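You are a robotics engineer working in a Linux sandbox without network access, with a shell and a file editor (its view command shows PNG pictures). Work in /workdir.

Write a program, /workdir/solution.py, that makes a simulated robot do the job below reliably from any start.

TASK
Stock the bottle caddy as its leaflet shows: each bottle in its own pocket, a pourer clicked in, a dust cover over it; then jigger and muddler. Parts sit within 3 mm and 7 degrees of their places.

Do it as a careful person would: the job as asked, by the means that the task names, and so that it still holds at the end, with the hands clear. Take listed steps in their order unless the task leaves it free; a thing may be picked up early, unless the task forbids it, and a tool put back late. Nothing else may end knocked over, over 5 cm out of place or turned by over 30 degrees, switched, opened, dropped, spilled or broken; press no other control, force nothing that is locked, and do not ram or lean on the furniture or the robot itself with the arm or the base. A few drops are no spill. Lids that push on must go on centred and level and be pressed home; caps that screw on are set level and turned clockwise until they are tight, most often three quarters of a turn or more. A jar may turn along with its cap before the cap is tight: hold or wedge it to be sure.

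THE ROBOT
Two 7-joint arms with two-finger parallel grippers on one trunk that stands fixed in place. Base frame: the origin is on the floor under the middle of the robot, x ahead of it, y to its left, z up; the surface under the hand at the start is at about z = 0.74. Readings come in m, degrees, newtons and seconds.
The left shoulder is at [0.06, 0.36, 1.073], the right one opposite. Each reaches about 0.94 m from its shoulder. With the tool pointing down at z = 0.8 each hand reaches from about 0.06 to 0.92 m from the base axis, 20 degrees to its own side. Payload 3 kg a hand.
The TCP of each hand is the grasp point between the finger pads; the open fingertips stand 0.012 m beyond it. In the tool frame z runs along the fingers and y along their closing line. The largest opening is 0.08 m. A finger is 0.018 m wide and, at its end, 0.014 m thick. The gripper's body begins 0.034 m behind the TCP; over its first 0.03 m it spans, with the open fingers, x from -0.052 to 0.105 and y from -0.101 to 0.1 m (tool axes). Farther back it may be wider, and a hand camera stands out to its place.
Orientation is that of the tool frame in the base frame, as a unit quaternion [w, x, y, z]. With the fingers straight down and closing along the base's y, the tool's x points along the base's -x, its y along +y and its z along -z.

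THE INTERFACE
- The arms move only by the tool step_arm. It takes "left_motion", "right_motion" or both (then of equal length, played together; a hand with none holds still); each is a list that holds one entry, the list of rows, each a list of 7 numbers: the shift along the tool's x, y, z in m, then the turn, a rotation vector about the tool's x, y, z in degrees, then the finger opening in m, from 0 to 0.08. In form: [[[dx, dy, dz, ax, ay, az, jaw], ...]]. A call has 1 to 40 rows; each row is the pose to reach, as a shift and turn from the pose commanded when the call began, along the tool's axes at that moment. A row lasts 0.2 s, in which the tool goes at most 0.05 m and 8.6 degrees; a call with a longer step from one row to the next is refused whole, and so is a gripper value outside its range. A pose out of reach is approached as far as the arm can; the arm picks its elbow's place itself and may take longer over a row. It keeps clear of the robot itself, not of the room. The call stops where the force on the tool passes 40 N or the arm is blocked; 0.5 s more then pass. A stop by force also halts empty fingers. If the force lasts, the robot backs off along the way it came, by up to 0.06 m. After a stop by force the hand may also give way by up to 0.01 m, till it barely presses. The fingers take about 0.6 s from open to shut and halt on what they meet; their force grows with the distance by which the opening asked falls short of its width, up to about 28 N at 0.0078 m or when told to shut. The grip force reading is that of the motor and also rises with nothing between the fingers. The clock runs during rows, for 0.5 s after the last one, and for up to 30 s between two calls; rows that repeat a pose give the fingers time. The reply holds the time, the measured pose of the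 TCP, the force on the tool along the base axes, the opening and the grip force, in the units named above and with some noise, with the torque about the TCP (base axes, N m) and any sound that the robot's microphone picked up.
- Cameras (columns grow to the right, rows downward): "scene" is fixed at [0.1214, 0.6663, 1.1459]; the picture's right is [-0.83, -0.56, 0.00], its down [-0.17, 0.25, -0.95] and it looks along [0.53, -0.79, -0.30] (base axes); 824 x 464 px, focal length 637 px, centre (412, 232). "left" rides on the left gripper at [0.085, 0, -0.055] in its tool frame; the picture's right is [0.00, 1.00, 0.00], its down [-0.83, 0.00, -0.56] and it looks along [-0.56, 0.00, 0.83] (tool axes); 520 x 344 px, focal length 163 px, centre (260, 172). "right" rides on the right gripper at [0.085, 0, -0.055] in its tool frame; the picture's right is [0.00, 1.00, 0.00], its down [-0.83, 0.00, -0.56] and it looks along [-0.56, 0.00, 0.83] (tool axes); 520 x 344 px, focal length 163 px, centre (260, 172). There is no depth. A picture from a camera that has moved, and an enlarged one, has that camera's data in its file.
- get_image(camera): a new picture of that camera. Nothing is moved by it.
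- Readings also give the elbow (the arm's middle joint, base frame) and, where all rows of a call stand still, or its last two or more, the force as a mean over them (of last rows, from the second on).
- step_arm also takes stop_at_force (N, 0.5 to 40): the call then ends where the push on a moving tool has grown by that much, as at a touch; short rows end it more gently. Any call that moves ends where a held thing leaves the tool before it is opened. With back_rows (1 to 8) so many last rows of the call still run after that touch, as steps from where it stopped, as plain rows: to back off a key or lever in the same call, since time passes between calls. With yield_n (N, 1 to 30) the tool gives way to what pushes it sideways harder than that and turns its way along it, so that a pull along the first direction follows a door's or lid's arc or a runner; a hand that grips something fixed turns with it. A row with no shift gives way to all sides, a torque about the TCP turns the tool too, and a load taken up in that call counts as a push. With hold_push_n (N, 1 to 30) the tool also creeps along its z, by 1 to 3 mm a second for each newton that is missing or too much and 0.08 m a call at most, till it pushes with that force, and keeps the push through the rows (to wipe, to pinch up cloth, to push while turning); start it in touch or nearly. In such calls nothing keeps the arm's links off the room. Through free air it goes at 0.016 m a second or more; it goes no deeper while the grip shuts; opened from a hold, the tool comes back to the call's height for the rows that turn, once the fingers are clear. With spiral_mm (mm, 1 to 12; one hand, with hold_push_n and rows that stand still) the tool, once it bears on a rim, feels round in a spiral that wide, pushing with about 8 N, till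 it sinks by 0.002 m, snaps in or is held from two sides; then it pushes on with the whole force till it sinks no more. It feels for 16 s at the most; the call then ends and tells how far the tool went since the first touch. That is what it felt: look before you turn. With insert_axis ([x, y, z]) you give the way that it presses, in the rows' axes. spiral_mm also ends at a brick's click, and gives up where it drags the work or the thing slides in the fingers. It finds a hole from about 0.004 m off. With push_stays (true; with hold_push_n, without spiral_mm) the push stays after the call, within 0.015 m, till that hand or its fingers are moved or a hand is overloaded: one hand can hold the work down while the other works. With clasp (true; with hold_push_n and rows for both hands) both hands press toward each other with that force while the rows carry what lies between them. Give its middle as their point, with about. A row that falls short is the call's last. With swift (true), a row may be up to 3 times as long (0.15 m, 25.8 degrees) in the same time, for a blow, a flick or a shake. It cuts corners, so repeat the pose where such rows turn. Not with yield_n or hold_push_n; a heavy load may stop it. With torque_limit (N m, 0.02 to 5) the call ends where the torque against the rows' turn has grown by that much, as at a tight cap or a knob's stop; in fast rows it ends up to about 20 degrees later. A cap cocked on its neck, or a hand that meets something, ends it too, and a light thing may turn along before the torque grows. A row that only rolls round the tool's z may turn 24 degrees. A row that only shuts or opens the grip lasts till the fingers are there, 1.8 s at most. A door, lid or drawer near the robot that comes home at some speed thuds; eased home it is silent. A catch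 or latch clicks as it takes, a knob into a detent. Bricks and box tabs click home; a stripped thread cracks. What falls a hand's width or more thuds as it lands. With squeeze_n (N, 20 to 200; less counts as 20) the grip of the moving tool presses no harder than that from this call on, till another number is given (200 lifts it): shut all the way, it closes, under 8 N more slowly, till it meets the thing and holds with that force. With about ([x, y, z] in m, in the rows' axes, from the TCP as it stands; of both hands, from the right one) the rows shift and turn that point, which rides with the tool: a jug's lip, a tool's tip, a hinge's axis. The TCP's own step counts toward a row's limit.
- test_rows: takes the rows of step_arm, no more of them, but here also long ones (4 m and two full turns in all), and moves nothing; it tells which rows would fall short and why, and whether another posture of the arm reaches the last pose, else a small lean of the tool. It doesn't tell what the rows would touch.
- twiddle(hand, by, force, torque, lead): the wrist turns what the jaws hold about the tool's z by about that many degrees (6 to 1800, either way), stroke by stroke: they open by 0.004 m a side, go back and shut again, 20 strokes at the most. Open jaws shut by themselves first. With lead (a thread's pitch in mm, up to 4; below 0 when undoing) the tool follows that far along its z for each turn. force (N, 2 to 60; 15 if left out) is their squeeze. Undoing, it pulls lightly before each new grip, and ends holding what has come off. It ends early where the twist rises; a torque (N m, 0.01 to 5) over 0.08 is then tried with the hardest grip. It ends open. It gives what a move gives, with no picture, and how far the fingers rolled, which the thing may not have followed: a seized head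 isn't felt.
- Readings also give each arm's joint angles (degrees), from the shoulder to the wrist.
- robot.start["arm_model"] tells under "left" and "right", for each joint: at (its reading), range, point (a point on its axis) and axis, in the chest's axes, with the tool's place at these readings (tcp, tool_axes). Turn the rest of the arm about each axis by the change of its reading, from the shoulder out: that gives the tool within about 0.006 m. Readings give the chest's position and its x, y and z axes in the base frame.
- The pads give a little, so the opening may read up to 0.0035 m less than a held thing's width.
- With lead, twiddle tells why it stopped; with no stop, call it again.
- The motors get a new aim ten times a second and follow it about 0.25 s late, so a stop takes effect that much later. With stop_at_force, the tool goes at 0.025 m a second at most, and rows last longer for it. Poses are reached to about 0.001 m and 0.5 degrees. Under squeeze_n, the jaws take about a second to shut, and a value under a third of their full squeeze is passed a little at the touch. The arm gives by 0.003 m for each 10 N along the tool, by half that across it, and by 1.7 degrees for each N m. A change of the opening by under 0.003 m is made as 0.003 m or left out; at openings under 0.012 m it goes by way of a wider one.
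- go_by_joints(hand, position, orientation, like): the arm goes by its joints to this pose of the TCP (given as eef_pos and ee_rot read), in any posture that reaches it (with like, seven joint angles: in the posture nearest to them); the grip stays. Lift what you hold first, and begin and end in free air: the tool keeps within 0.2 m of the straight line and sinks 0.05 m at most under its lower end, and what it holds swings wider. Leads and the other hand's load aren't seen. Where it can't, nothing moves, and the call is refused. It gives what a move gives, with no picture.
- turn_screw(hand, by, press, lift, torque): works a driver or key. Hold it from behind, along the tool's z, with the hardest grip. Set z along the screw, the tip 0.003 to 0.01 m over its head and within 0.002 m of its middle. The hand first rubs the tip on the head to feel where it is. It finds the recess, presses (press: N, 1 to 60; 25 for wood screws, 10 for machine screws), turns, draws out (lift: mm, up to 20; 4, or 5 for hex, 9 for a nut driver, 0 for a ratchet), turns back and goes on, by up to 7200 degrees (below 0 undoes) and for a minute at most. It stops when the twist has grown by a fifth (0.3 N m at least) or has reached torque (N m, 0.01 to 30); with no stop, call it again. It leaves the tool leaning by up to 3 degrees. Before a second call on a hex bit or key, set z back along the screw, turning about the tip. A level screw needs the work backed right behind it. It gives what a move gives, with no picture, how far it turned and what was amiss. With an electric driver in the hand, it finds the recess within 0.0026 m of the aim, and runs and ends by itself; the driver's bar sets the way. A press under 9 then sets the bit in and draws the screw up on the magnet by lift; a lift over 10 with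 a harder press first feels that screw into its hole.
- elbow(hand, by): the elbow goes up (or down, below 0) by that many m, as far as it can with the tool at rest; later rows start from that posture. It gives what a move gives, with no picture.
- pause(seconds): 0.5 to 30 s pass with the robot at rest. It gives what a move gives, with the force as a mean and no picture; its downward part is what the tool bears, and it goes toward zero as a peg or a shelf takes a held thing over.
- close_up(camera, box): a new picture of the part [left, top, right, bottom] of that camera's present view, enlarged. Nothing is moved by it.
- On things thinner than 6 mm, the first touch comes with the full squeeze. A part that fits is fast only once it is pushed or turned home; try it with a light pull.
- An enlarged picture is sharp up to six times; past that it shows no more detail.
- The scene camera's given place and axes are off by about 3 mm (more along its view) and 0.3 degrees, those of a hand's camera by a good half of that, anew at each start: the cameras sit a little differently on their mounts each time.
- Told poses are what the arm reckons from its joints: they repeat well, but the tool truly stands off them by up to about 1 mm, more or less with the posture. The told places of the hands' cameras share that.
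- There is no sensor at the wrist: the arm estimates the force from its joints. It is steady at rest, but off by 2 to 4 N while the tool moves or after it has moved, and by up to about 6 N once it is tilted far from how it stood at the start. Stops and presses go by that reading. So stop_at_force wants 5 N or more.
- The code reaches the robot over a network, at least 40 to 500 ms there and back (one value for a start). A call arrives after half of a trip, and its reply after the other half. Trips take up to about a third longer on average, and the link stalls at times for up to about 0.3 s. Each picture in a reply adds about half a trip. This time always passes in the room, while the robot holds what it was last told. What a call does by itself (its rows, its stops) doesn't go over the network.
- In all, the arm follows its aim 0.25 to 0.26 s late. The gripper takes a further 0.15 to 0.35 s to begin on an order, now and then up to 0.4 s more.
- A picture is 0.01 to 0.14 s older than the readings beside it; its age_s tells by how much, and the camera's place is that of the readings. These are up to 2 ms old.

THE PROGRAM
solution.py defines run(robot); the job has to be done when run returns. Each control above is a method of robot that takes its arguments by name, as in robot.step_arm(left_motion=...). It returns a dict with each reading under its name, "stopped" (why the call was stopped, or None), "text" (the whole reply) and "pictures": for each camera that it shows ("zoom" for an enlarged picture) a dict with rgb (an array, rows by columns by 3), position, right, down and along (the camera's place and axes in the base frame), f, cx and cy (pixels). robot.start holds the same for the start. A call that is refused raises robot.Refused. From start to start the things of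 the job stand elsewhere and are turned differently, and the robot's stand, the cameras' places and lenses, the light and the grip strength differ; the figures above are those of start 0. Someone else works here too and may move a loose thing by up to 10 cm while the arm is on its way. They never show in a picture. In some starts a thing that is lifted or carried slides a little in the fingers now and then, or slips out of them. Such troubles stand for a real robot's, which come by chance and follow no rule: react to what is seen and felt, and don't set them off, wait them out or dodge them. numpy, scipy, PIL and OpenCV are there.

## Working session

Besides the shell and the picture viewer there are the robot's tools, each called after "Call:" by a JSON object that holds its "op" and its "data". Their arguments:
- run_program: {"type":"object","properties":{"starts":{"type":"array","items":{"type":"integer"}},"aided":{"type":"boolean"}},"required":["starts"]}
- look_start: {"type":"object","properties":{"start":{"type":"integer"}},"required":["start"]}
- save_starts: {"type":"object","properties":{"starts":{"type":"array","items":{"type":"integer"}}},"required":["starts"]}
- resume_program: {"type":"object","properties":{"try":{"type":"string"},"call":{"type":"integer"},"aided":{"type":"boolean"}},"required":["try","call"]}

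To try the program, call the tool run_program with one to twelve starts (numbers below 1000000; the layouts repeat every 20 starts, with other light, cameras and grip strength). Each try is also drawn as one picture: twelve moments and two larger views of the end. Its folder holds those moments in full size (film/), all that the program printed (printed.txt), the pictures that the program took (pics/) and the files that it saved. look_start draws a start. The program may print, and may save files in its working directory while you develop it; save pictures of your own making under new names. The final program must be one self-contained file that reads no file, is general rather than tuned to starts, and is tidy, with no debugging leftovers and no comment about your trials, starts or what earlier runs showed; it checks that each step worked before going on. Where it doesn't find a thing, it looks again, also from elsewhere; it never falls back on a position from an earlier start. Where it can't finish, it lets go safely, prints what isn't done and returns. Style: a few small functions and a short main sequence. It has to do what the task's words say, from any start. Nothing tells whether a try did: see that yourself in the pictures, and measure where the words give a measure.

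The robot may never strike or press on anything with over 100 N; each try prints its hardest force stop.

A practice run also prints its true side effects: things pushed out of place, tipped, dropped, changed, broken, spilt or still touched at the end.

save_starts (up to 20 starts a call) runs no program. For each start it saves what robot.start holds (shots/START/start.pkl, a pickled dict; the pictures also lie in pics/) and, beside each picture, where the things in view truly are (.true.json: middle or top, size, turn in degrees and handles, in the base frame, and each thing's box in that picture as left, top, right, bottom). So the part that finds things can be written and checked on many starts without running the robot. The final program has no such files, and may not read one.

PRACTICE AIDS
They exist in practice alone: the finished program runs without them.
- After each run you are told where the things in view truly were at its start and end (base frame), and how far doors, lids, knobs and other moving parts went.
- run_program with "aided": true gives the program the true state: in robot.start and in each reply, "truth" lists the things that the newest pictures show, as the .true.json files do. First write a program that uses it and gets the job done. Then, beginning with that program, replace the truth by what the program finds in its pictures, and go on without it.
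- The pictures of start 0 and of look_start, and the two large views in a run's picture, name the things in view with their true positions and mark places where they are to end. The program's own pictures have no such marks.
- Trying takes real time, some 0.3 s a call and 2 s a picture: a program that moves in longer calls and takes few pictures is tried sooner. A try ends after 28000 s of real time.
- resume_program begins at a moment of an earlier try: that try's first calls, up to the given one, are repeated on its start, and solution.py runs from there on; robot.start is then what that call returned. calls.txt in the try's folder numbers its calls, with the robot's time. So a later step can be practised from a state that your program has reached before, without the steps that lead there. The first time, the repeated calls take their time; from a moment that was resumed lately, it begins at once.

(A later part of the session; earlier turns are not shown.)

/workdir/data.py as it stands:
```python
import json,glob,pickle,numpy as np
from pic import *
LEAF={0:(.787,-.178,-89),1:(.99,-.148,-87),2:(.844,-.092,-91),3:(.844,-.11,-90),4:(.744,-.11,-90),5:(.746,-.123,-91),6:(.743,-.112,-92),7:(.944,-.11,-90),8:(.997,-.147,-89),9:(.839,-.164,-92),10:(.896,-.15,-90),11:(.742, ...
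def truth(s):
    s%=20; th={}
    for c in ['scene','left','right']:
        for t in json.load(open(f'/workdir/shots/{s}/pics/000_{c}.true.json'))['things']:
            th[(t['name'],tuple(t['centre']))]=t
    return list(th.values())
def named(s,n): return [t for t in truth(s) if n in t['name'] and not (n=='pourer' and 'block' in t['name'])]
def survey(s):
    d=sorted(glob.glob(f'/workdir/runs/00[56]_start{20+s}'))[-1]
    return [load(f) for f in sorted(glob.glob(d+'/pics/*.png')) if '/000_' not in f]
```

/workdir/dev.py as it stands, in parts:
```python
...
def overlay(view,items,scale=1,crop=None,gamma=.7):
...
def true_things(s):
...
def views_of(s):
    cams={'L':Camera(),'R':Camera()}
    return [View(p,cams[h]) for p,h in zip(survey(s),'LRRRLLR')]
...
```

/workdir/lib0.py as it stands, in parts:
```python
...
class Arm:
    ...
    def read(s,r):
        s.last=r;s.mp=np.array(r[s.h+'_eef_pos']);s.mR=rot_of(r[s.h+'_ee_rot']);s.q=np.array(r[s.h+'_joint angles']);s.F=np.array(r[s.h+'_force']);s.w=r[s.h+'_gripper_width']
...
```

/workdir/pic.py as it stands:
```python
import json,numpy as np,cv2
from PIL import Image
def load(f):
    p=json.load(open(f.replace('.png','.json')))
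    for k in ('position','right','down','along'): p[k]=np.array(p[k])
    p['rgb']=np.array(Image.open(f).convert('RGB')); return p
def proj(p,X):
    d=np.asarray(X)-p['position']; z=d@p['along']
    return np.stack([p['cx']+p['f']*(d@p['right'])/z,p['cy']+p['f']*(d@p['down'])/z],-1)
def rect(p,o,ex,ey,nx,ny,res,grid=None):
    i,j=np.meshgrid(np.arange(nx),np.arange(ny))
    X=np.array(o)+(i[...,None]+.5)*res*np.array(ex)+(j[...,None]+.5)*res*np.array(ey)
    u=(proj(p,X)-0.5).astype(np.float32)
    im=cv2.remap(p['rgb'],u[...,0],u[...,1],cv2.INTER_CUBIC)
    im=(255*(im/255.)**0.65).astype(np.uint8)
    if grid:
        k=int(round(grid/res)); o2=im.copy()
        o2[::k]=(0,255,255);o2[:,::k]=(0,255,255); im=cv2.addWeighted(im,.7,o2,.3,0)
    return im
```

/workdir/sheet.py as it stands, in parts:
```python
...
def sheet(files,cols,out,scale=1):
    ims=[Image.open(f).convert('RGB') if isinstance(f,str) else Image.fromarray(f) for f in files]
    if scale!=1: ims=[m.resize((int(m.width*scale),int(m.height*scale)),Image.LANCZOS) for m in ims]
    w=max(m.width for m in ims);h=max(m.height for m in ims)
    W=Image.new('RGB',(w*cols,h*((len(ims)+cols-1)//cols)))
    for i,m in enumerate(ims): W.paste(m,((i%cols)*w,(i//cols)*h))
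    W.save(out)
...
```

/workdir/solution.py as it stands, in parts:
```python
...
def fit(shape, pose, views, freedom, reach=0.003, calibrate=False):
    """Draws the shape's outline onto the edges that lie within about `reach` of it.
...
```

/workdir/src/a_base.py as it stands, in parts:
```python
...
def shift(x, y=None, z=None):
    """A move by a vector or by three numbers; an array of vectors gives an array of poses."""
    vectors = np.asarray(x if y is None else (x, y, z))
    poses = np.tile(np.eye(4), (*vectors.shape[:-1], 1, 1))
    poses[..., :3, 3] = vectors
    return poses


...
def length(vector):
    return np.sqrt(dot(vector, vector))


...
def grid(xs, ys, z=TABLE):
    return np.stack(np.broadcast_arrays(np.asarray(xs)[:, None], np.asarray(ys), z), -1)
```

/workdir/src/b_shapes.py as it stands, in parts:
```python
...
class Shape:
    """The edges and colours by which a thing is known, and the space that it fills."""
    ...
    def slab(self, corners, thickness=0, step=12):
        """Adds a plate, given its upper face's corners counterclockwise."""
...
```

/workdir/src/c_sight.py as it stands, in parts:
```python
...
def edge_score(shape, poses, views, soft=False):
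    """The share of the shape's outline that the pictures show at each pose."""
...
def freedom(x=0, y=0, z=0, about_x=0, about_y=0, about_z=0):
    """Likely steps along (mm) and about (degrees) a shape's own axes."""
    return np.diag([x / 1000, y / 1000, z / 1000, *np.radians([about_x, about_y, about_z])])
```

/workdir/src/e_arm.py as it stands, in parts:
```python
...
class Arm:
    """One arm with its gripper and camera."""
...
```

```bash
cd /workdir && cat src/c_sight.py src/e_arm.py
```

```text
# ---------------------------------------------------------------- finding things in pictures

COLOURS = {  # ranges of log(red / green), log(blue / green) and log(brightness)
    "red": ((0.7, 3), (-1.1, 0), (3.2, 6)),
    "brown": ((0.35, 1), (-0.9, -0.2), (0, 3.6)),
    "yellow": ((0.1, 0.45), (-4, -1.2), (3.4, 6)),
    "blue": ((-3, -0.1), (0.15, 3), (2.5, 6)),
    "brass": ((0.1, 0.9), (-4, -0.9), (2.8, 6)),
    "wood": ((0.16, 0.45), (-1.25, -0.38), (3.7, 6)),
    "black": ((-0.1, 0.3), (-0.35, 0.1), (0, 3.4)),
    "white": ((-0.05, 0.15), (-0.3, 0), (4.7, 6)),
    "light": ((-0.3, 0.5), (-1.3, 0.3), (3.7, 6)),
    "cream": ((-0.03, 0.15), (-0.35, -0.08), (4.1, 6)),
}


def sample(image, pixels):
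    """The image's values at pixel places, zero outside it."""
    flat = (pixels.reshape(-1, 2) - 0.5).astype(np.float32)
    padded = np.pad(flat, ((0, -len(flat) % 512), (0, 0))).reshape(-1, 512, 2)
    values = cv2.remap(image, padded, None, cv2.INTER_LINEAR)
    return values.reshape(-1, *image.shape[2:])[:len(flat)].reshape(*pixels.shape[:-1], *image.shape[2:])


def edge_field(rgb):
    """Thin ridges along all edges, about 1 high; their two parts tell the doubled angle of the edge's normal."""
    image = cv2.GaussianBlur(rgb.astype(np.float32), (0, 0), 1)
    gx, gy = cv2.Scharr(image, -1, 1, 0), cv2.Scharr(image, -1, 0, 1)
    xx, yy, xy = dot(gx, gx), dot(gy, gy), dot(gx, gy)
    strength = np.sqrt(xx + yy) + 1e-6
    peak = cv2.dilate(strength, np.ones((3, 3)))
    gain = (strength / peak) ** 6 * peak ** 2 / (peak ** 2 + (3 * np.percentile(strength, 30)) ** 2)
    return np.dstack([xx - yy, 2 * xy]) * (gain / strength ** 2)[..., None]


class Camera:
    """How a camera truly sits on its mount."""

    def __init__(self):
        self.mount = np.eye(4)


class View:
    """One picture, with what is worked out from it."""

    def __init__(self, picture, camera):
        self.camera, self.rgb, self.f = camera, picture["rgb"], picture["f"]
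        self.centre, self.size = np.array([picture["cx"], picture["cy"]]), self.rgb.shape[1::-1]
        self.told = np.r_[np.array([picture[key] for key in ("right", "down", "along", "position")]).T, [[0, 0, 0, 1]]]
        self.edges = edge_field(self.rgb)
        self.soft_edges = 2 * cv2.GaussianBlur(self.edges, (0, 0), 1.6)
        red, green, blue = np.log(cv2.GaussianBlur(self.rgb, (0, 0), 0.8) + np.float32(6)).transpose(2, 0, 1)
        self.tones = np.dstack([red - green, blue - green, (red + green + blue) / 3])

    @property
    def pose(self):
        return self.told @ self.camera.mount

    def pixels(self, points):
        """Where points in the camera's frame show, and whether that is inside the picture."""
        pixels = self.centre + self.f * points[..., :2] / np.maximum(points[..., 2:], 0.01)
        return pixels, ((pixels > 2) & (pixels < np.subtract(self.size, 2))).all(-1)

    def project(self, points):
        return self.pixels((points - self.pose[:3, 3]) @ self.pose[:3, :3])

    def outline(self, shape, poses):
        """The shape's edges at these poses: points in the camera's frame, pixels, normals, lengths in pixels."""
        local = np.linalg.inv(self.pose) @ poses
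        points, tangents, shown = shape.outline(np.linalg.inv(local)[:, :3, 3])
        pixels, inside = self.pixels(apply(local, points))
        along = self.pixels(apply(local, points + tangents))[0] - pixels
        return apply(local, points), pixels, unit(along)[..., ::-1] * (1, -1), length(along) * (shown & inside)


def edge_match(field, pixels, normals):
    x, y = np.moveaxis(normals, -1, 0)
    return np.clip(dot(sample(field, pixels), np.stack([x * x - y * y, 2 * x * y], -1)), -1, 1)


def edge_score(shape, poses, views, soft=False):
    """The share of the shape's outline that the pictures show at each pose."""
    found = total = 0
    for view in views:
        _, pixels, normals, weights = view.outline(shape, poses)
        found = found + dot(weights, edge_match(view.soft_edges if soft else view.edges, pixels, normals))
        total = total + weights.sum(-1)
    return found / (total + 30)


def colour_score(shape, poses, views):
    """How well the pictures show the shape's colours at each pose."""
    points = apply(poses, np.array([point for point, _ in shape.spots]))
    low, high = np.transpose([COLOURS[colour] for _, colour in shape.spots], (2, 0, 1))
    found = total = 0
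    for view in views:
        pixels, inside = view.project(points)
        tones = sample(view.tones, pixels)
        excess = (tones - np.clip(tones, low, high)) / (0.07, 0.12, 0.2)
        found, total = found + dot(inside, np.exp(-dot(excess, excess))), total + inside.sum(-1)
    return found / (total + 1)


def fit(shape, pose, views, freedom, reach=0.003, calibrate=False):
    """Draws the shape's outline onto the edges that lie within about `reach` of it.

    Each row of freedom is a likely step (shift, turn in radians) in the shape's frame.
    With calibrate, the mount of the views' camera is fitted too."""
    mount = np.diag([0.002] * 3 + [0.003] * 3)[:6 * calibrate]
    gone = np.zeros(len(freedom) + len(mount))
    for spread in np.geomspace(reach, 0.0002, 10):
        weight, pull = np.eye(len(gone)), -gone
        for view in views:
            points, pixels, normals, spans = (part[0] for part in view.outline(shape, pose[None]))
            points, pixels, normals, spans = (part[spans > 0] for part in (points, pixels, normals, spans))
            if not len(points):
                continue
            scale = view.f / points[:, 2:]
            blur = np.maximum(spread * scale, 1)
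            offsets = np.linspace(-2.5, 2.5, 41) * blur
            match = edge_match(view.edges, pixels[:, None] + offsets[..., None] * normals[:, None], normals[:, None])
            match = np.maximum(match, 0) ** 2 * np.exp(-0.5 * (offsets / blur) ** 2)
            trust = match.max(1) * np.minimum(spans, 8) / 8 / blur[:, 0] ** 2
            push = scale * np.c_[normals, -dot(normals, points[:, :2]) / points[:, 2]]
            local = np.linalg.inv(view.pose) @ pose
            effect = np.c_[np.c_[push @ local[:3, :3], np.cross(points - local[:3, 3], push) @ local[:3, :3]] @ freedom.T,
                           -np.c_[push, np.cross(points, push)] @ mount.T]
            weight = weight + effect.T * trust @ effect
            pull = pull + effect.T * trust @ (dot(match, offsets) / (match.sum(1) + 1e-9))
        step = np.linalg.solve(weight, pull)
        gone += step
        pose = pose @ twist(step[:len(freedom)] @ freedom)
        views[0].camera.mount = views[0].camera.mount @ twist(step[len(freedom):] @ mount)
    return pose


def twist(step):
    return shift(step[:3]) @ turn(step[3:], np.degrees(1))


def freedom(x=0, y=0, z=0, about_x=0, about_y=0, about_z=0):
    """Likely steps along (mm) and about (degrees) a shape's own axes."""
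    return np.diag([x / 1000, y / 1000, z / 1000, *np.radians([about_x, about_y, about_z])])


# ---------------------------------------------------------------- the arms

DOWN = turn(Y, 180)


class Arm:
    """One arm with its gripper and camera."""

    def __init__(self, robot, side):
        self.robot, self.side, self.camera = robot, side, Camera()
        self.note(robot.start)
        self.aim, self.jaw = self.pose, min(self.width, 0.08)
        model, chest = robot.start["arm_model"][side], shift(robot.start["chest position"])
        chest[:3, :3] = np.transpose(robot.start["chest axes"])
        self.pivots, self.axes = apply(chest, model["point"]), unit(model["axis"] @ chest[:3, :3].T)
        self.home, self.home_pose = np.array(model["at"]), self.pose
        self.low, self.high = np.transpose(model["range"]) + [[10, 10, 10, 34, 10, 10, 8], [-10] * 6 + [-8]]
        self.lens = View(robot.start["pictures"][side], self.camera)
        self.lens.told = np.linalg.inv(self.pose) @ self.lens.told

    def note(self, reply):
        self.reply, self.joints = reply, np.array(reply[self.side + "_joint angles"])
        self.width, self.force = reply[self.side + "_gripper_width"], np.array(reply[self.side + "_force"])
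        self.pose = shift(reply[self.side + "_eef_pos"])
        self.pose[:3, :3] = Rotation.from_quat(np.roll(reply[self.side + "_ee_rot"], -1)).as_matrix()

    def forward(self, joints):
        """Tool poses, and a point and the direction of each joint's axis, for rows of joint angles."""
        motion, pivots, axes = np.tile(np.eye(4), (len(joints), 1, 1)), [], []
        for pivot, axis, change in zip(self.pivots, self.axes, (joints - self.home).T):
            pivots.append(motion[:, :3, :3] @ pivot + motion[:, :3, 3])
            axes.append(motion[:, :3, :3] @ axis)
            motion = motion @ shift(pivot) @ turn(axis, change) @ shift(-pivot)
        return motion @ self.home_pose, np.stack(pivots, 1), np.stack(axes, 1)

    def solve(self, poses, seed=None):
        """Joint angles for each pose, with the elbow up or near the seed, and whether they reach it."""
        joints = np.tile([0., 20, 0, 100, 0, 60, -45], (len(poses), 1)) if seed is None else seed.copy()
        if seed is None:
            outward = poses[:, :3, 3] - self.pivots[0]
            joints[:, 0] = np.degrees(np.arctan2(outward[:, 1], outward[:, 0])) * self.axes[0, 2]
        for count in range(30):
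            tool, pivots, axes = self.forward(joints)
            error = np.c_[poses[:, :3, 3] - tool[:, :3, 3], 0.2 * Rotation.from_matrix(
                poses[:, :3, :3] @ np.swapaxes(tool[:, :3, :3], 1, 2)).as_rotvec()]
            effect = np.concatenate([np.cross(axes, tool[:, None, :3, 3] - pivots), 0.2 * axes], 2)
            tidy = -np.radians(joints) * [0, 0, 0.4, 0, 0.1, 0, 0] * (seed is None and count < 24)
            wanted = error - np.einsum("nji,nj->ni", effect, tidy)
            step = tidy + (effect @ np.linalg.solve(np.swapaxes(effect, 1, 2) @ effect + 1e-4 * np.eye(6), wanted[..., None]))[..., 0]
            joints += np.degrees(step / np.maximum(1, abs(step).max(1, keepdims=True) / 0.5))
            joints[:, 6] = (joints[:, 6] + 225) % 360 - 225
            joints[:, :6] = np.clip(joints[:, :6], self.low[:6], self.high[:6])
        return joints, (length(error) < 5e-4) & (joints[:, 6] > self.low[6]) & (joints[:, 6] < self.high[6])

    def swing(self, pose, joints):
        """Goes to a pose by the joints."""
        quaternion = np.roll(Rotation.from_matrix(pose[:3, :3]).as_quat(), 1)
        self.note(self.robot.go_by_joints(hand=self.side, position=pose[:3, 3].tolist(),
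                                          orientation=quaternion.tolist(), like=joints.tolist()))
        self.aim = self.pose if self.reply["stopped"] else pose
        return not self.reply["stopped"]

    def move(self, pose=None, jaw=None, speed=0.1, rest=0, **options):
        """Goes straight to a pose and tells whether nothing stopped it."""
        pose, self.jaw = self.aim if pose is None else pose, self.jaw if jaw is None else jaw
        step = np.linalg.inv(self.aim) @ pose
        step = np.r_[step[:3, 3], Rotation.from_matrix(step[:3, :3]).as_rotvec(degrees=True)]
        count = int(np.clip(np.ceil(max(length(step[:3]) / speed / 0.2, length(step[3:]) / 7)), 1, 40 - rest))
        rows = [[*(step * min(k / count, 1)).tolist(), self.jaw] for k in range(1, count + rest + 1)]
        self.note(self.robot.step_arm(**{self.side + "_motion": [rows]}, **options))
        self.aim = self.pose if self.reply["stopped"] else pose
        return not self.reply["stopped"]

    def look(self, points=None):
        """A picture of the camera's whole view, or enlarged round some points."""
        if points is None:
            return View(self.robot.get_image(camera=self.side)["pictures"][self.side], self.camera)
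        size = np.array(self.lens.size)
        pixels = np.clip(self.lens.project(apply(np.linalg.inv(self.pose), points))[0], 0, size)
        half = size / 2 * np.clip(np.max(np.ptp(pixels, axis=0) / size), 1 / 6, 1)
        middle = np.clip((pixels.min(0) + pixels.max(0)) / 2, half, size - half)
        box = [round(value) for value in (*(middle - half), *(middle + half))]
        return View(self.robot.close_up(camera=self.side, box=box)["pictures"]["zoom"], self.camera)
```

```bash
cd /workdir && cat dev.py devlog.py t8.py probe.py
```

```text
import glob,sys,time
for f in sorted(glob.glob('/workdir/src/[a-y]_*.py')): exec(compile(open(f).read(),f,'exec'))
from data import truth,named,survey,LEAF
from pic import load
from sheet import sheet
np.set_printoptions(precision=4,suppress=True,linewidth=200)
def overlay(view,items,scale=1,crop=None,gamma=.7):
    im=(255*(view.rgb/255.)**gamma).astype(np.uint8)
    im=cv2.resize(im,None,fx=scale,fy=scale,interpolation=cv2.INTER_CUBIC)
    allp=[]
    for shape,pose in items:
        _,px,n,w=[a[0] for a in view.outline(shape,pose[None])]
        for p,nn,ww in zip(px,n,w):
            if ww>0:
                t=nn[::-1]*(1,-1)*min(ww*.2,2)
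                a,b=((p-t)*scale-.5)*16,((p+t)*scale-.5)*16
                cv2.line(im,tuple(a.astype(int)),tuple(b.astype(int)),(0,255,0),1,cv2.LINE_AA,4); allp.append(p*scale)
    if crop:
        if not allp: return np.zeros((crop,crop,3),np.uint8)
        allp=np.array(allp); c=(allp.min(0)+allp.max(0))/2
        im=cv2.getRectSubPix(im,(crop,crop),tuple(map(float,c)))
    return im
KIND={'white rum bottle':'rum','cacao liqueur bottle':'cacao','banana liqueur bottle':'banana','blue curacao bottle':'curacao','dust cover':'cover','brass jigger':'jigger','beech muddler':'muddler','bottle caddy':'caddy','pourer drying block':'block','pourer':'pourer','caddy leaflet':'leaflet'}
def true_things(s):
    out=[]
    for t in truth(s):
        k=KIND.get(t['name'])
        if not k: continue
        c=np.array(t['centre'])
        if k in('caddy','block'): P=shift(c[0],c[1],TABLE)@turn(Z,t['yaw']+90)
        elif k=='pourer' or k=='leaflet': P=shift(c)
        else: P=shift(c[0],c[1],TABLE+(.01 if k=='muddler' else 0))
        out.append((k,P))
    return out
def views_of(s):
    cams={'L':Camera(),'R':Camera()}
    return [View(p,cams[h]) for p,h in zip(survey(s),'LRRRLLR')]
import pickle
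def load_views(d,cams=None,own=False):
    cams=cams or {'left':Camera(),'right':Camera()}; out=[]
    with open(d+'/views.pkl','rb') as f:
        while True:
            try: r=pickle.load(f)
            except EOFError: break
            T=r['told'].copy(); T[:3,3]=apply(r['eef'],[(.085,0,-.055)])[0]
            cam=cams[r['side']]
            if own: cam=Camera(); cam.mount=r['mount']; cam.grey=r.get('grey')
            v=View(dict(rgb=cv2.imdecode(r['png'],1),f=r['f'],cx=r['centre'][0],cy=r['centre'][1],right=T[:3,0],down=T[:3,1],along=T[:3,2],position=T[:3,3]),cam)
            v.r=r; v.tag=r['tag']; v.side=r['side']; out.append(v)
    return out
def lying(x,y,z,yaw): return shift(x,y,z)@turn(Z,yaw)@turn(Y,90)
np.set_printoptions(precision=4,suppress=True,linewidth=200)
def log(*a):
    with open('log.txt','a') as f: print(*a,file=f)
def extra(r): return [l for l in r['text'].split('\n') if not l.startswith(('left_','right_','chest','clock')) and 'joints allow' not in l]
def perr(A,B): return '%.1fmm %.2fdeg'%(1000*length(A[:3,3]-B[:3,3]),np.degrees(Rotation.from_matrix(A[:3,:3].T@B[:3,:3]).magnitude()))
import pickle,time
SHOTS=[]; TAG=['']
_look=Arm.look
def _logged_look(self,*a,**k):
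    v=_look(self,*a,**k)
    ok,png=cv2.imencode('.png',v.rgb)
    with open('views.pkl','ab') as f: pickle.dump(dict(side=self.side,tag=TAG[0],eef=self.pose,told=v.told,f=v.f,centre=v.centre,png=png,width=self.width,mount=self.camera.mount,clock=self.reply['clock']),f)
    return v
Arm.look=_logged_look
exec(open('dev.py').read())
def in_parts(f,shape,poses,*a): return np.concatenate([f(shape,part,*a) for part in np.array_split(poses,len(poses)//2000+1)])
def search(kind,views,places,attitudes,fr,count,keep=2500):
    shape=SHAPES[kind]
    poses=(shift(places.reshape(-1,1,3))@attitudes).reshape(-1,4,4)
    t0=time.time()
    tint=in_parts(colour_score,shape,poses,views)
    t1=time.time()
    best=np.argsort(-tint)[:keep]; poses=poses[best]
    value=in_parts(edge_score,shape,poses,views,True)*np.sqrt(tint[best])
    t2=time.time()
    out=[]
    mid=apply(poses,[(0,0,.027*(kind=='pourer'))])[:,0]
    for _ in range(count):
        k=np.argmax(value); P=fit(shape,poses[k],views,fr,.003)
        out.append((edge_score(shape,P[None],views,True)[0],colour_score(shape,P[None],views)[0],P))
        value[length(mid-mid[k])<.025]=-1
    TT[kind]=(round(t1-t0,1),round(t2-t1,1),round(time.time()-t2,1))
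    return sorted(out,key=lambda o:-o[0]*o[1]**.5)
TT={};FALSE=[]
POUR=pickle.load(open('pourers.pkl','rb'))
for s in eval(sys.argv[1]):
    V=views_of(s); T=true_things(s); line=f'{s:2d}'
    r=search('caddy',V[:2],grid(np.arange(.35,1,.005),np.arange(-.45,.3,.005)),turn(Z,np.arange(-15,16,3)),freedom(5,5,0,0,0,3),3,500)
    C=r[0][2]; C0=[P for k,P in T if k=='caddy'][0]
    line+=' caddy %.0f %.2f/%.2f'%(1000*length((C-C0)[:3,3]),r[0][0]*r[0][1]**.5,r[1][0]*r[1][1]**.5)
    places=grid(C[0,3]+np.arange(-.3,.25,.004),C[1,3]+np.arange(-.46,.5,.004))
    places=places.reshape(-1,3)
    for VV in (V[1:4]+V[6:],V[:1]+V[4:6]): fit(SHAPES['caddy'],C0,VV,freedom(.3,.3,0,0,0,.5),.003,True)
    loc=apply(np.linalg.inv(C),places); places=places[(abs(loc[:,0])>.08)|(abs(loc[:,1])>.158)]
    rl=search('leaflet',V[:2],grid(C[0,3]+np.arange(.05,.2,.005),np.arange(-.4,.8,.005)),turn(Z,np.arange(-6,7,2)),freedom(8,8,0,0,0,3),1,1500)
    rl+=search('leaflet',V[:2],np.array([p for p in grid(C[0,3]+np.arange(.05,.2,.005),np.arange(-.4,.8,.005)).reshape(-1,3) if abs(p[1]-rl[0][2][1,3])>.42]),turn(Z,np.arange(-6,7,2)),freedom(8,8,0,0,0,3),1,1500)
    for e,c,P in rl:
        loc=apply(np.linalg.inv(P),places); places=places[(loc[:,0]<-.008)|(abs(loc[:,1])>.22)]
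    line+=' leaf %s'%[round(P[1,3]-(LEAF[s] or [0,0])[1],2).item() for _,_,P in rl]
    rb=search('block',V[2:],places,turn(Z,np.arange(-24,25,4)),freedom(4,4,0,0,0,3),2,1500)
    Pm=[P for k,P in T if k=='muddler'][0]
    line+=' blk %.0f %.2f/%.2f'%(1000*length(apply(rb[0][2],[(.06,0,.01)])[0]-Pm[:3,3]),rb[0][0]*rb[0][1]**.5,rb[1][0]*rb[1][1]**.5)
    for k in sys.argv[2].split():
        tr=[P for kk,P in T if kk==k]
        att=np.eye(4)[None]; fr=freedom(4,4); pl=places; keep=2500
        if k=='muddler': att=shift(0,0,.01)[None]
        if k=='rum': keep=12000
        if k=='pourer':
            tr=POUR[s]; att=np.array([lying(0,0,z,y)@shift(0,0,-.027) for y in range(0,360,15) for z in(.0125,)]); fr=freedom(4,4,4,8,4); keep=6000
        r=search(k,V[2:],pl,att,fr,len(tr)+3,keep)
        for _,_,P in r[:len(tr)]: places=places[length((places-P[:3,3])[:,:2])>(.035 if k in BOTTLES else .02)]
        hit=[min(length(apply(P,[(0,0,.027)])-apply(Q,[(0,0,.027)]))[0]+(angle(P[:3,2],Q[:3,2])>15) for Q in tr)<.006 for _,_,P in r]
        v=[e*c**.5 for e,c,_ in r]
        FALSE.extend([(s,k,P[:2,3].round(3),round(x,2)) for (_,_,P),x,h in zip(r[:len(tr)],v,hit) if not h]); line+=' | %s %s %.2f/%.2f'%(k[:3],'ok' if all(hit[:len(tr)]) else 'BAD%d'%sum(hit),min([x for x,h in zip(v,hit) if h] or [0]),max([x for x,h in zip(v,hit) if not h] or [0]))
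    print(line,flush=True)
print(FALSE)
def run(robot):
    A={s:Arm(robot,s) for s in('left','right')}
    def go(a,P):
        q,ok=a.solve(P[None])
        if not ok[0]: log('noik',P[:3,3]); return False
        try: a.swing(P,q[0])
        except robot.Refused as e: log('refused',e); return False
        a.note(robot.pause(seconds=.5))
        return True
    def shot(a,pts,tag):
        TAG[0]=tag; v=a.look(pts); M=np.linalg.inv(a.pose)@v.told
        log(a.side,tag,'tool',((M[:3,3]-(.085,0,-.055))*1000).round(1),'world',(a.pose[:3,:3]@(M[:3,3]-(.085,0,-.055))*1000).round(1))
    L,R=A['left'],A['right']
    go(L,shift(.35,.45,1.15)@DOWN)
    go(R,shift(.45,-.25,1.2)@DOWN)
    T=robot.get_image(camera='right')['truth']
    T=T['things'] if isinstance(T,dict) else T
    c=[t for t in T if t['name']=='bottle caddy'][0]
    C=shift(c['centre'][0],c['centre'][1],TABLE)@turn(Z,c['yaw']+90)
    box=apply(C,np.array(rectangle(180,330,30))/1000)
    shot(R,box,'caddy')
    go(L,shift(.6,.3,1.15)@turn(Z,60)@DOWN); R.note(robot.pause(seconds=.5)); shot(R,box,'caddy')
    go(L,shift(.35,.45,1.15)@DOWN)
    for a,park in((R,(.3,-.38,1.15)),(L,(.35,.45,1.15))):
        for yaw,h in((0,.34),(0,.2),(-75,.2),(75,.2),(150,.2),(0,.2),(0,.11)):
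            if go(a,C@shift(0,0,.016)@turn(Z,yaw)@DOWN@shift(0,0,-h)):
                shot(a,box,'caddy')
        for k,(x,y,z) in SEATS.items():
            if k in('jigger','muddler','banana','rum'): shot(a,apply(C,np.array(rectangle(80,80,30,x,y))/1000),'caddy')
        a.move(shift(0,0,.15)@a.aim)
        for t in T:
            if (t['centre'][1]<-.05)==(a is R) and t['name'].split()[-1] in('bottle','jigger','muddler','pourer','cover') and t['centre'][1]>-.42 and t['centre'][0]<.8:
                if go(a,shift(t['centre'][0],t['centre'][1],.96)@DOWN):
                    r=max(t['size'])/2+.015
                    shot(a,np.array(t['centre'])+np.array([[0,0,r],[0,0,-r],[0,r*.6,0],[0,-r*.6,0],[r*.6,0,0],[-r*.6,0,0]]),t['name']+' %s'%t['centre'])
        go(a,shift(park)@DOWN)
```

View /workdir/start0/pics/000_scene.png

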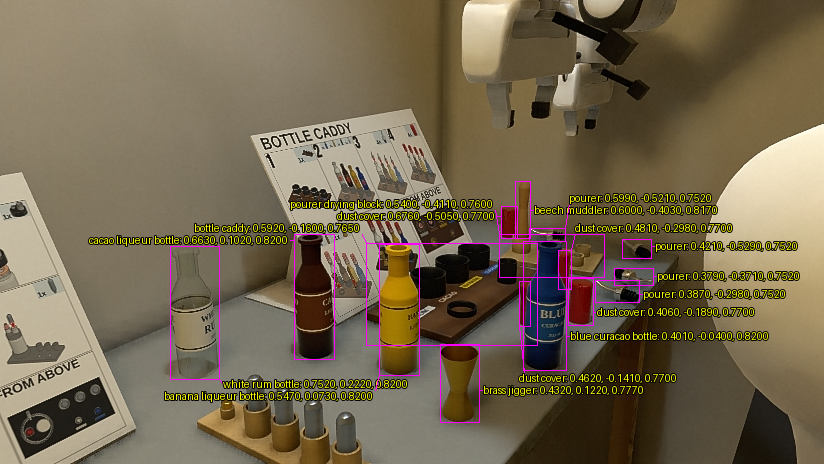

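```bash
cd /workdir && cat data.py sheet.py; ls runs; ls runs/005* | head -30; python3 -c "
from data import *
for s in range(20):
    T=truth(s)
    c=[t for t in T if t['name']=='bottle caddy'][0]
    print(s,'caddy',c['centre'][:2],c['yaw'],' '.join('%s(%.2f,%.2f)'%(t['name'].split()[-2][:3] if 'bottle' in t['name'].split()[-1] else t['name'].split()[-1][:3],*t['centre'][:2]) for t in T if t['name'].split()[-1] in ('bottle','cover','pourer','jigger','muddler','block')))
"
```

```text
import json,glob,pickle,numpy as np
from pic import *
LEAF={0:(.787,-.178,-89),1:(.99,-.148,-87),2:(.844,-.092,-91),3:(.844,-.11,-90),4:(.744,-.11,-90),5:(.746,-.123,-91),6:(.743,-.112,-92),7:(.944,-.11,-90),8:(.997,-.147,-89),9:(.839,-.164,-92),10:(.896,-.15,-90),11:(.742,-.042,-87),12:(None),13:(.897,-.073,-90),14:(.7,-.271,-90),15:(.744,-.11,-90),16:(.844,-.11,-90),17:(.844,-.11,-90),18:(.944,-.11,-90),19:(.742,-.105,-90)}
def truth(s):
    s%=20; th={}
    for c in ['scene','left','right']:
        for t in json.load(open(f'/workdir/shots/{s}/pics/000_{c}.true.json'))['things']:
            th[(t['name'],tuple(t['centre']))]=t
    return list(th.values())
def named(s,n): return [t for t in truth(s) if n in t['name'] and not (n=='pourer' and 'block' in t['name'])]
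def survey(s):
    d=sorted(glob.glob(f'/workdir/runs/00[56]_start{20+s}'))[-1]
    return [load(f) for f in sorted(glob.glob(d+'/pics/*.png')) if '/000_' not in f]
import sys
from PIL import Image
def sheet(files,cols,out,scale=1):
    ims=[Image.open(f).convert('RGB') if isinstance(f,str) else Image.fromarray(f) for f in files]
    if scale!=1: ims=[m.resize((int(m.width*scale),int(m.height*scale)),Image.LANCZOS) for m in ims]
    w=max(m.width for m in ims);h=max(m.height for m in ims)
    W=Image.new('RGB',(w*cols,h*((len(ims)+cols-1)//cols)))
    for i,m in enumerate(ims): W.paste(m,((i%cols)*w,(i//cols)*h))
    W.save(out)
if __name__=='__main__':
    sheet(sys.argv[3:],int(sys.argv[1]),'/workdir/v/a.png',float(sys.argv[2]))
002_start5
003_start5
004_start0
005_start20
005_start21
005_start22
005_start23
005_start24
005_start25
005_start26
005_start27
005_start28
005_start29
006_start28
006_start30
006_start31
006_start32
006_start33
006_start34
006_start35
006_start36
006_start37
006_start38
006_start39
007_start0
008_start0
009_start10
010_start10
011_start40
011_start43
011_start45
012_start42
012_start50
runs/005_start20:
calls.txt
film
film.png
pics
printed.txt
solution.py

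runs/005_start21:
calls.txt
film
film.png
pics
printed.txt
solution.py

runs/005_start22:
calls.txt
film
film.png
pics
printed.txt
solution.py

runs/005_start23:
calls.txt
film
film.png
pics
printed.txt
0 caddy [0.592, -0.16] -90.0 rum(0.75,0.22) cov(0.46,-0.14) liq(0.66,0.10) cov(0.48,-0.30) liq(0.55,0.07) cov(0.68,-0.51) cur(0.40,-0.04) cov(0.41,-0.19) jig(0.43,0.12) mud(0.60,-0.40) pou(0.42,-0.53) pou(0.38,-0.37) pou(0.39,-0.30) pou(0.60,-0.52) blo(0.54,-0.41)
1 caddy [0.792, -0.16] -90.0 rum(0.93,0.17) cov(0.66,-0.06) liq(0.72,0.06) cov(0.68,-0.15) liq(0.59,0.13) cov(0.63,-0.41) cur(0.62,0.05) cov(0.60,-0.16) jig(0.61,-0.33) mud(0.85,-0.43) pou(0.87,-0.53) pou(0.66,-0.50) pou(0.94,-0.41) pou(0.68,-0.29)
2 caddy [0.648, -0.097] -87.0 rum(0.62,0.19) cov(0.51,-0.08) liq(0.51,0.01) cov(0.46,-0.18) liq(0.47,0.09) cov(0.82,-0.35) cur(0.70,0.12) cov(0.50,-0.26) jig(0.49,0.21) mud(0.69,-0.36) pou(0.42,-0.44) pou(0.43,-0.38) pou(0.54,-0.33) pou(0.64,-0.47) blo(0.64,-0.36)
3 caddy [0.655, -0.107] -91.0 rum(0.43,0.07) cov(0.43,-0.34) liq(0.55,0.10) cov(0.48,-0.20) liq(0.67,0.17) cov(0.42,-0.21) cur(0.51,-0.08) cov(0.76,-0.42) jig(0.52,0.20) mud(0.63,-0.38) pou(0.63,-0.44) pou(0.42,-0.27) pou(0.53,-0.48) pou(0.53,-0.23)
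4 caddy [0.546, -0.111] -89.0 rum(0.54,0.11) cov(0.45,0.16) liq(0.65,0.15) cov(0.42,-0.19) liq(0.55,0.22) cov(0.38,-0.34) cur(0.35,-0.19) cov(0.56,-0.44) jig(0.36,0.18) mud(0.59,-0.35) pou(0.41,-0.04) pou(0.45,-0.13) pou(0.45,-0.45) pou(0.66,-0.43) blo(0.53,-0.35)
5 caddy [0.533, -0.132] -98.0 rum(0.39,0.23) cov(0.39,-0.18) liq(0.40,0.12) cov(0.36,-0.34) liq(0.66,0.21) cov(0.46,-0.47) cur(0.36,0.02) cov(0.35,-0.48) jig(0.51,0.14) mud(0.58,-0.37) pou(0.32,-0.21) pou(0.40,-0.41) pou(0.64,-0.43) pou(0.54,-0.48) blo(0.52,-0.38)
6 caddy [0.522, -0.101] -93.0 rum(0.54,0.17) cov(0.39,-0.18) liq(0.46,0.17) cov(0.39,-0.24) liq(0.39,0.01) cov(0.40,-0.09) cur(0.38,0.21) cov(0.35,-0.47) jig(0.64,0.18) mud(0.59,-0.36) pou(0.43,-0.41) pou(0.56,-0.29) pou(0.32,-0.42) pou(0.61,-0.46)
7 caddy [0.745, -0.096] -87.0 rum(0.77,0.13) cov(0.62,-0.03) liq(0.59,-0.10) cov(0.61,-0.47) liq(0.58,0.07) cov(0.52,-0.34) cur(0.87,0.24) cov(0.51,-0.28) jig(0.60,-0.27) mud(0.76,-0.37) pou(0.82,-0.48) pou(0.87,-0.37) pou(0.53,-0.46) pou(0.77,-0.48)
8 caddy [0.803, -0.162] -89.0 rum(0.97,0.20) cov(0.67,-0.03) liq(0.71,0.19) cov(0.64,-0.39) liq(0.66,-0.14) cov(0.66,-0.51) cur(0.73,0.05) cov(0.93,-0.44) jig(0.61,0.11) mud(0.82,-0.41) pou(0.62,-0.23) pou(0.66,-0.48) pou(0.84,-0.37) pou(0.81,-0.51)
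9 caddy [0.641, -0.209] -88.0 rum(0.53,0.12) cov(0.51,-0.52) liq(0.63,0.14) cov(0.52,-0.26) liq(0.71,0.15) cov(0.56,-0.57) cur(0.63,0.04) cov(0.52,-0.19) jig(0.44,-0.28) mud(0.69,-0.47) pou(0.48,-0.38) pou(0.53,-0.40) pou(0.42,-0.41) pou(0.71,-0.57) blo(0.64,-0.47)
10 caddy [0.692, -0.16] -90.0 rum(0.57,0.04) cov(0.48,-0.28) liq(0.71,0.05) cov(0.53,-0.46) liq(0.57,-0.19) cov(0.54,-0.09) cur(0.69,0.17) cov(0.65,-0.53) jig(0.57,0.13) mud(0.74,-0.41) pou(0.47,-0.52) pou(0.54,-0.35) pou(0.74,-0.50) pou(0.58,-0.28)
11 caddy [0.527, -0.103] -85.0 rum(0.40,0.22) cov(0.41,0.13) liq(0.50,0.18) cov(0.65,-0.37) liq(0.59,0.14) cov(0.35,-0.13) cur(0.49,0.10) cov(0.53,-0.47) jig(0.39,0.02) mud(0.58,-0.36) pou(0.32,-0.04) pou(0.33,-0.31) pou(0.40,-0.40) pou(0.34,-0.44) blo(0.52,-0.36)
12 caddy [0.599, -0.074] -91.0 rum(0.70,0.24) cov(0.44,-0.37) liq(0.48,0.12) cov(0.72,-0.15) liq(0.54,0.24) cov(0.53,-0.46) cur(0.67,0.15) cov(0.46,-0.15) jig(0.46,0.02) mud(0.69,-0.35) pou(0.67,-0.47) pou(0.66,-0.27) pou(0.59,-0.45) pou(0.52,-0.31)
13 caddy [0.683, -0.107] -91.0 rum(0.62,0.17) cov(0.56,-0.18) liq(0.53,0.18) cov(0.54,-0.03) liq(0.82,0.20) cov(0.54,-0.42) cur(0.53,-0.11) cov(0.63,-0.48) jig(0.54,0.06) mud(0.75,-0.35) pou(0.46,-0.24) pou(0.60,-0.29) pou(0.78,-0.43) pou(0.46,-0.41) blo(0.69,-0.35)
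14 caddy [0.492, -0.26] -90.0 rum(0.50,0.06) cov(0.33,-0.21) liq(0.36,-0.05) cov(0.36,-0.14) liq(0.67,0.02) cov(0.36,-0.37) cur(0.34,0.10) cov(0.37,-0.27) jig(0.45,-0.03) mud(0.60,-0.55) pou(0.55,-0.45) pou(0.39,-0.62) pou(0.66,-0.58) pou(0.57,-0.65) blo(0.54,-0.56)
15 caddy [0.551, -0.126] -89.0 rum(0.66,0.24) cov(0.35,0.01) liq(0.36,0.20) cov(0.40,-0.17) liq(0.52,0.19) cov(0.35,-0.27) cur(0.42,0.08) cov(0.38,-0.42) jig(0.41,-0.08) mud(0.60,-0.36) pou(0.65,-0.35) pou(0.53,-0.39) pou(0.68,-0.40) pou(0.43,-0.24) blo(0.54,-0.36)
16 caddy [0.642, -0.11] -90.0 rum(0.56,0.26) cov(0.51,-0.26) liq(0.46,-0.06) cov(0.56,-0.45) liq(0.69,0.12) cov(0.44,-0.17) cur(0.84,0.17) cov(0.45,-0.27) jig(0.52,0.18) mud(0.69,-0.35) pou(0.52,-0.14) pou(0.75,-0.37) pou(0.46,-0.45) pou(0.50,-0.35)
17 caddy [0.642, -0.11] -90.0 rum(0.59,0.21) cov(0.48,-0.13) liq(0.49,0.07) cov(0.47,-0.37) liq(0.70,0.11) cov(0.51,-0.48) cur(0.61,0.09) cov(0.45,-0.48) jig(0.47,-0.23) mud(0.70,-0.36) pou(0.43,-0.13) pou(0.62,-0.47) pou(0.41,-0.26) pou(0.58,-0.35) blo(0.64,-0.36)
18 caddy [0.745, -0.135] -87.0 rum(0.73,0.12) cov(0.53,-0.29) liq(0.57,0.16) cov(0.70,-0.48) liq(0.59,-0.02) cov(0.53,-0.14) cur(0.68,0.26) cov(0.58,-0.43) jig(0.65,0.11) mud(0.80,-0.36) pou(0.63,-0.47) pou(0.85,-0.37) pou(0.79,-0.44) pou(0.61,-0.14)
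19 caddy [0.539, -0.077] -89.0 rum(0.56,0.24) cov(0.40,-0.20) liq(0.38,0.14) cov(0.45,0.13) liq(0.58,0.15) cov(0.72,-0.40) cur(0.41,-0.03) cov(0.33,-0.20) jig(0.37,-0.14) mud(0.57,-0.34) pou(0.32,-0.33) pou(0.57,-0.25) pou(0.53,-0.44) pou(0.41,-0.49) blo(0.51,-0.32)
```

```bash
cd /workdir && python3 - <<'E'
exec(open('dev.py').read())
class R: pass
for s in range(0,20,3):
    r=R(); r.start=pickle.load(open(f'shots/{s}/start.pkl','rb'))
    print(s,[ (Arm(r,h).lens.told[:3,3]*1000).round(1).tolist() for h in('left','right')], r.start['right_ee_rot'], r.start['right_eef_pos'],r.start['pictures']['right']['f'])
a=Arm(r,'right'); print(a.pivots, a.axes, a.home, a.low,a.high, a.home_pose[:3,3])
# table edges
def table():
    return Shape().slab([(0,0,0),(543,0,0),(543,900,0),(0,900,0)],step=15)
for s in range(20):
    V=views_of(s)[:2]; C=[P for k,P in true_things(s) if k=='caddy'][0]
    poses=shift(grid(C[0,3]+np.arange(-.4,-.1,.004),C[1,3]+np.arange(-.6,-.25,.004))).reshape(-1,4,4)
    sc=np.concatenate([edge_score(table(),p,V,True) for p in np.array_split(poses,8)])
    k=np.argmax(sc); P=fit(table(),poses[k],V,freedom(4,4,0,0,0,.5),.004)
    far=length(poses[:,:3,3]-poses[k,:3,3])
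    print(s,P[:2,3],round(float(np.degrees(np.arctan2(P[1,0],P[0,0]))),2),sc[k].round(2), sc[abs(poses[:,1,3]-P[1,3])>.012].max().round(2), sc[abs(poses[:,0,3]-P[0,3])>.012].max().round(2))
E
```

```text
0 [[85.1, -0.2, -54.8], [85.9, -0.9, -55.0]] [0.001, -0.001, 1.0, -0.001] [0.5171, -0.4509, 0.9903] 163.3
3 [[85.2, -0.4, -55.0], [85.9, 0.9, -54.6]] [0.0, 0.0, 1.0, 0.0] [0.6208, -0.3063, 1.0757] 163.3
6 [[85.0, 0.2, -54.9], [84.2, 0.8, -55.2]] [0.001, 0.0, 1.0, 0.0] [0.4731, -0.2134, 1.066] 163.3
9 [[85.2, 0.0, -55.0], [84.9, 1.6, -54.7]] [0.0, 0.0, 1.0, 0.0] [0.49, -0.4792, 1.0116] 163.3
12 [[85.2, -0.1, -54.9], [86.2, 0.9, -55.0]] [0.0, -0.001, 1.0, 0.0] [0.4595, -0.276, 1.0577] 163.3
15 [[85.0, -0.1, -54.8], [85.5, 1.2, -55.0]] [0.0, 0.0, 1.0, 0.0] [0.4045, -0.3213, 1.0462] 163.3
18 [[85.0, -0.2, -55.0], [85.2, -1.5, -54.9]] [0.0, 0.0, 1.0, 0.0] [0.4307, -0.2934, 1.0411] 163.3
[[ 0.0599 -0.3601  1.073 ]
 [ 0.0599 -0.3601  1.073 ]
 [-0.0901 -0.3742  1.3508]
 [-0.0187 -0.3607  1.39  ]
 [ 0.3434 -0.3057  1.2482]
 [ 0.3434 -0.3057  1.2482]
 [ 0.4305 -0.2934  1.1411]] [[ 0.      0.      1.    ]
 [-0.094   0.9956  0.    ]
 [-0.4746 -0.0448  0.8791]
 [-0.1651  0.9855 -0.0388]
 [ 0.8279  0.117  -0.5486]
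 [-0.14    0.9902 -0.0001]
 [-0.0008 -0.0002 -1.    ]] [  5.37 -28.47   4.67 151.69   2.65  56.77   8.01] [-154.  -89. -154.   40. -154.  -23. -201.] [154.  89. 154. 164. 154. 169. 111.] [ 0.4307 -0.2934  1.0411]
0 [ 0.3475 -0.596 ] -0.23 0.26 0.24 0.19
1 [ 0.5499 -0.599 ] 0.1 0.34 0.34 0.19
2 [ 0.4014 -0.5506] 0.06 0.27 0.26 0.16
3 [ 0.4017 -0.5486] 0.09 0.3 0.29 0.21
4 [ 0.3072 -0.5457] 0.34 0.34 0.3 0.22
5 [ 0.3002 -0.5479] 0.0 0.34 0.31 0.22
6 [ 0.2981 -0.5503] -0.01 0.36 0.34 0.21
7 [ 0.5006 -0.5506] -0.03 0.32 0.31 0.2
8 [ 0.5501 -0.5942] 0.07 0.35 0.34 0.19
9 [ 0.3988 -0.6419] 0.0 0.28 0.26 0.17
10 [ 0.4529 -0.5961] 0.04 0.32 0.3 0.22
11 [ 0.3028 -0.549 ] 0.07 0.33 0.29 0.19
12 [ 0.401  -0.5531] -0.16 0.31 0.31 0.2
13 [ 0.4462 -0.5472] -0.16 0.33 0.32 0.25
14 [ 0.25   -0.6948] 0.03 0.33 0.32 0.2
15 [ 0.3013 -0.5479] 0.06 0.31 0.28 0.2
16 [ 0.3995 -0.543 ] 0.02 0.29 0.28 0.18
17 [ 0.4004 -0.5307] 0.16 0.31 0.31 0.21
18 [ 0.4968 -0.5447] -0.11 0.35 0.34 0.24
19 [ 0.2992 -0.5466] 0.02 0.35 0.31 0.22
```

```bash
cd /workdir && python3 - <<'E'
exec(open('dev.py').read())
def table():
    return Shape().slab([(0,20,0),(543,20,0),(543,900,0),(0,900,0)],step=15).slab([(0,-900,0),(543,-900,0),(543,0,0),(0,0,0)],step=15)
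def table():
    s=Shape().slab([(0,20,0),(543,20,0),(543,900,0),(0,900,0)],step=15).slab([(0,0,0),(543,0,0),(543,20,0),(0,20,0)],step=15)
    return s
for s in range(20):
    V=views_of(s)[:2]; C=[P for k,P in true_things(s) if k=='caddy'][0]
    poses=shift(grid(C[0,3]+np.arange(-.4,-.1,.004),C[1,3]+np.arange(-.6,-.25,.004))).reshape(-1,4,4)
    T=table()
    sc=np.concatenate([edge_score(T,p,V,True) for p in np.array_split(poses,8)])
    k=np.argmax(sc); P=fit(T,poses[k],V,freedom(4,4,0,0,0,.5),.004)
    print(s,P[:2,3],round(float(np.degrees(np.arctan2(P[1,0],P[0,0]))),2),sc[k].round(2), sc[abs(poses[:,1,3]-P[1,3])>.012].max().round(2), sc[abs(poses[:,0,3]-P[0,3])>.012].max().round(2))
V=views_of(17)[:2]
sheet([overlay(v,[(T,shift(.4,-.548,.74))]) for v in V],2,'v/a.png',1.3)
E
```

```text
0 [ 0.3475 -0.6181] -0.21 0.28 0.24 0.23
1 [ 0.5499 -0.5988] 0.11 0.33 0.31 0.21
2 [ 0.4012 -0.5711] 0.03 0.28 0.28 0.2
3 [ 0.402  -0.5454] 0.13 0.3 0.3 0.23
4 [ 0.3077 -0.5677] 0.39 0.34 0.32 0.26
5 [ 0.3002 -0.5694] 0.01 0.34 0.33 0.26
6 [ 0.2981 -0.5709] -0.01 0.35 0.35 0.25
7 [ 0.5009 -0.5477] 0.0 0.31 0.31 0.22
8 [ 0.5502 -0.5979] 0.08 0.32 0.3 0.19
9 [ 0.3989 -0.6447] 0.01 0.27 0.26 0.19
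10 [ 0.4532 -0.5958] 0.07 0.3 0.29 0.23
11 [ 0.3029 -0.5698] 0.07 0.33 0.31 0.23
12 [ 0.401  -0.5747] -0.15 0.32 0.31 0.24
13 [ 0.4466 -0.5435] -0.11 0.33 0.32 0.27
14 [ 0.25   -0.6961] 0.02 0.32 0.28 0.22
15 [ 0.3018 -0.571 ] 0.1 0.31 0.31 0.23
16 [ 0.3995 -0.5668] 0.02 0.29 0.29 0.21
17 [ 0.4004 -0.5501] 0.16 0.3 0.29 0.22
18 [ 0.4969 -0.5638] -0.08 0.34 0.33 0.27
19 [ 0.2991 -0.5676] -0.01 0.35 0.33 0.26
```

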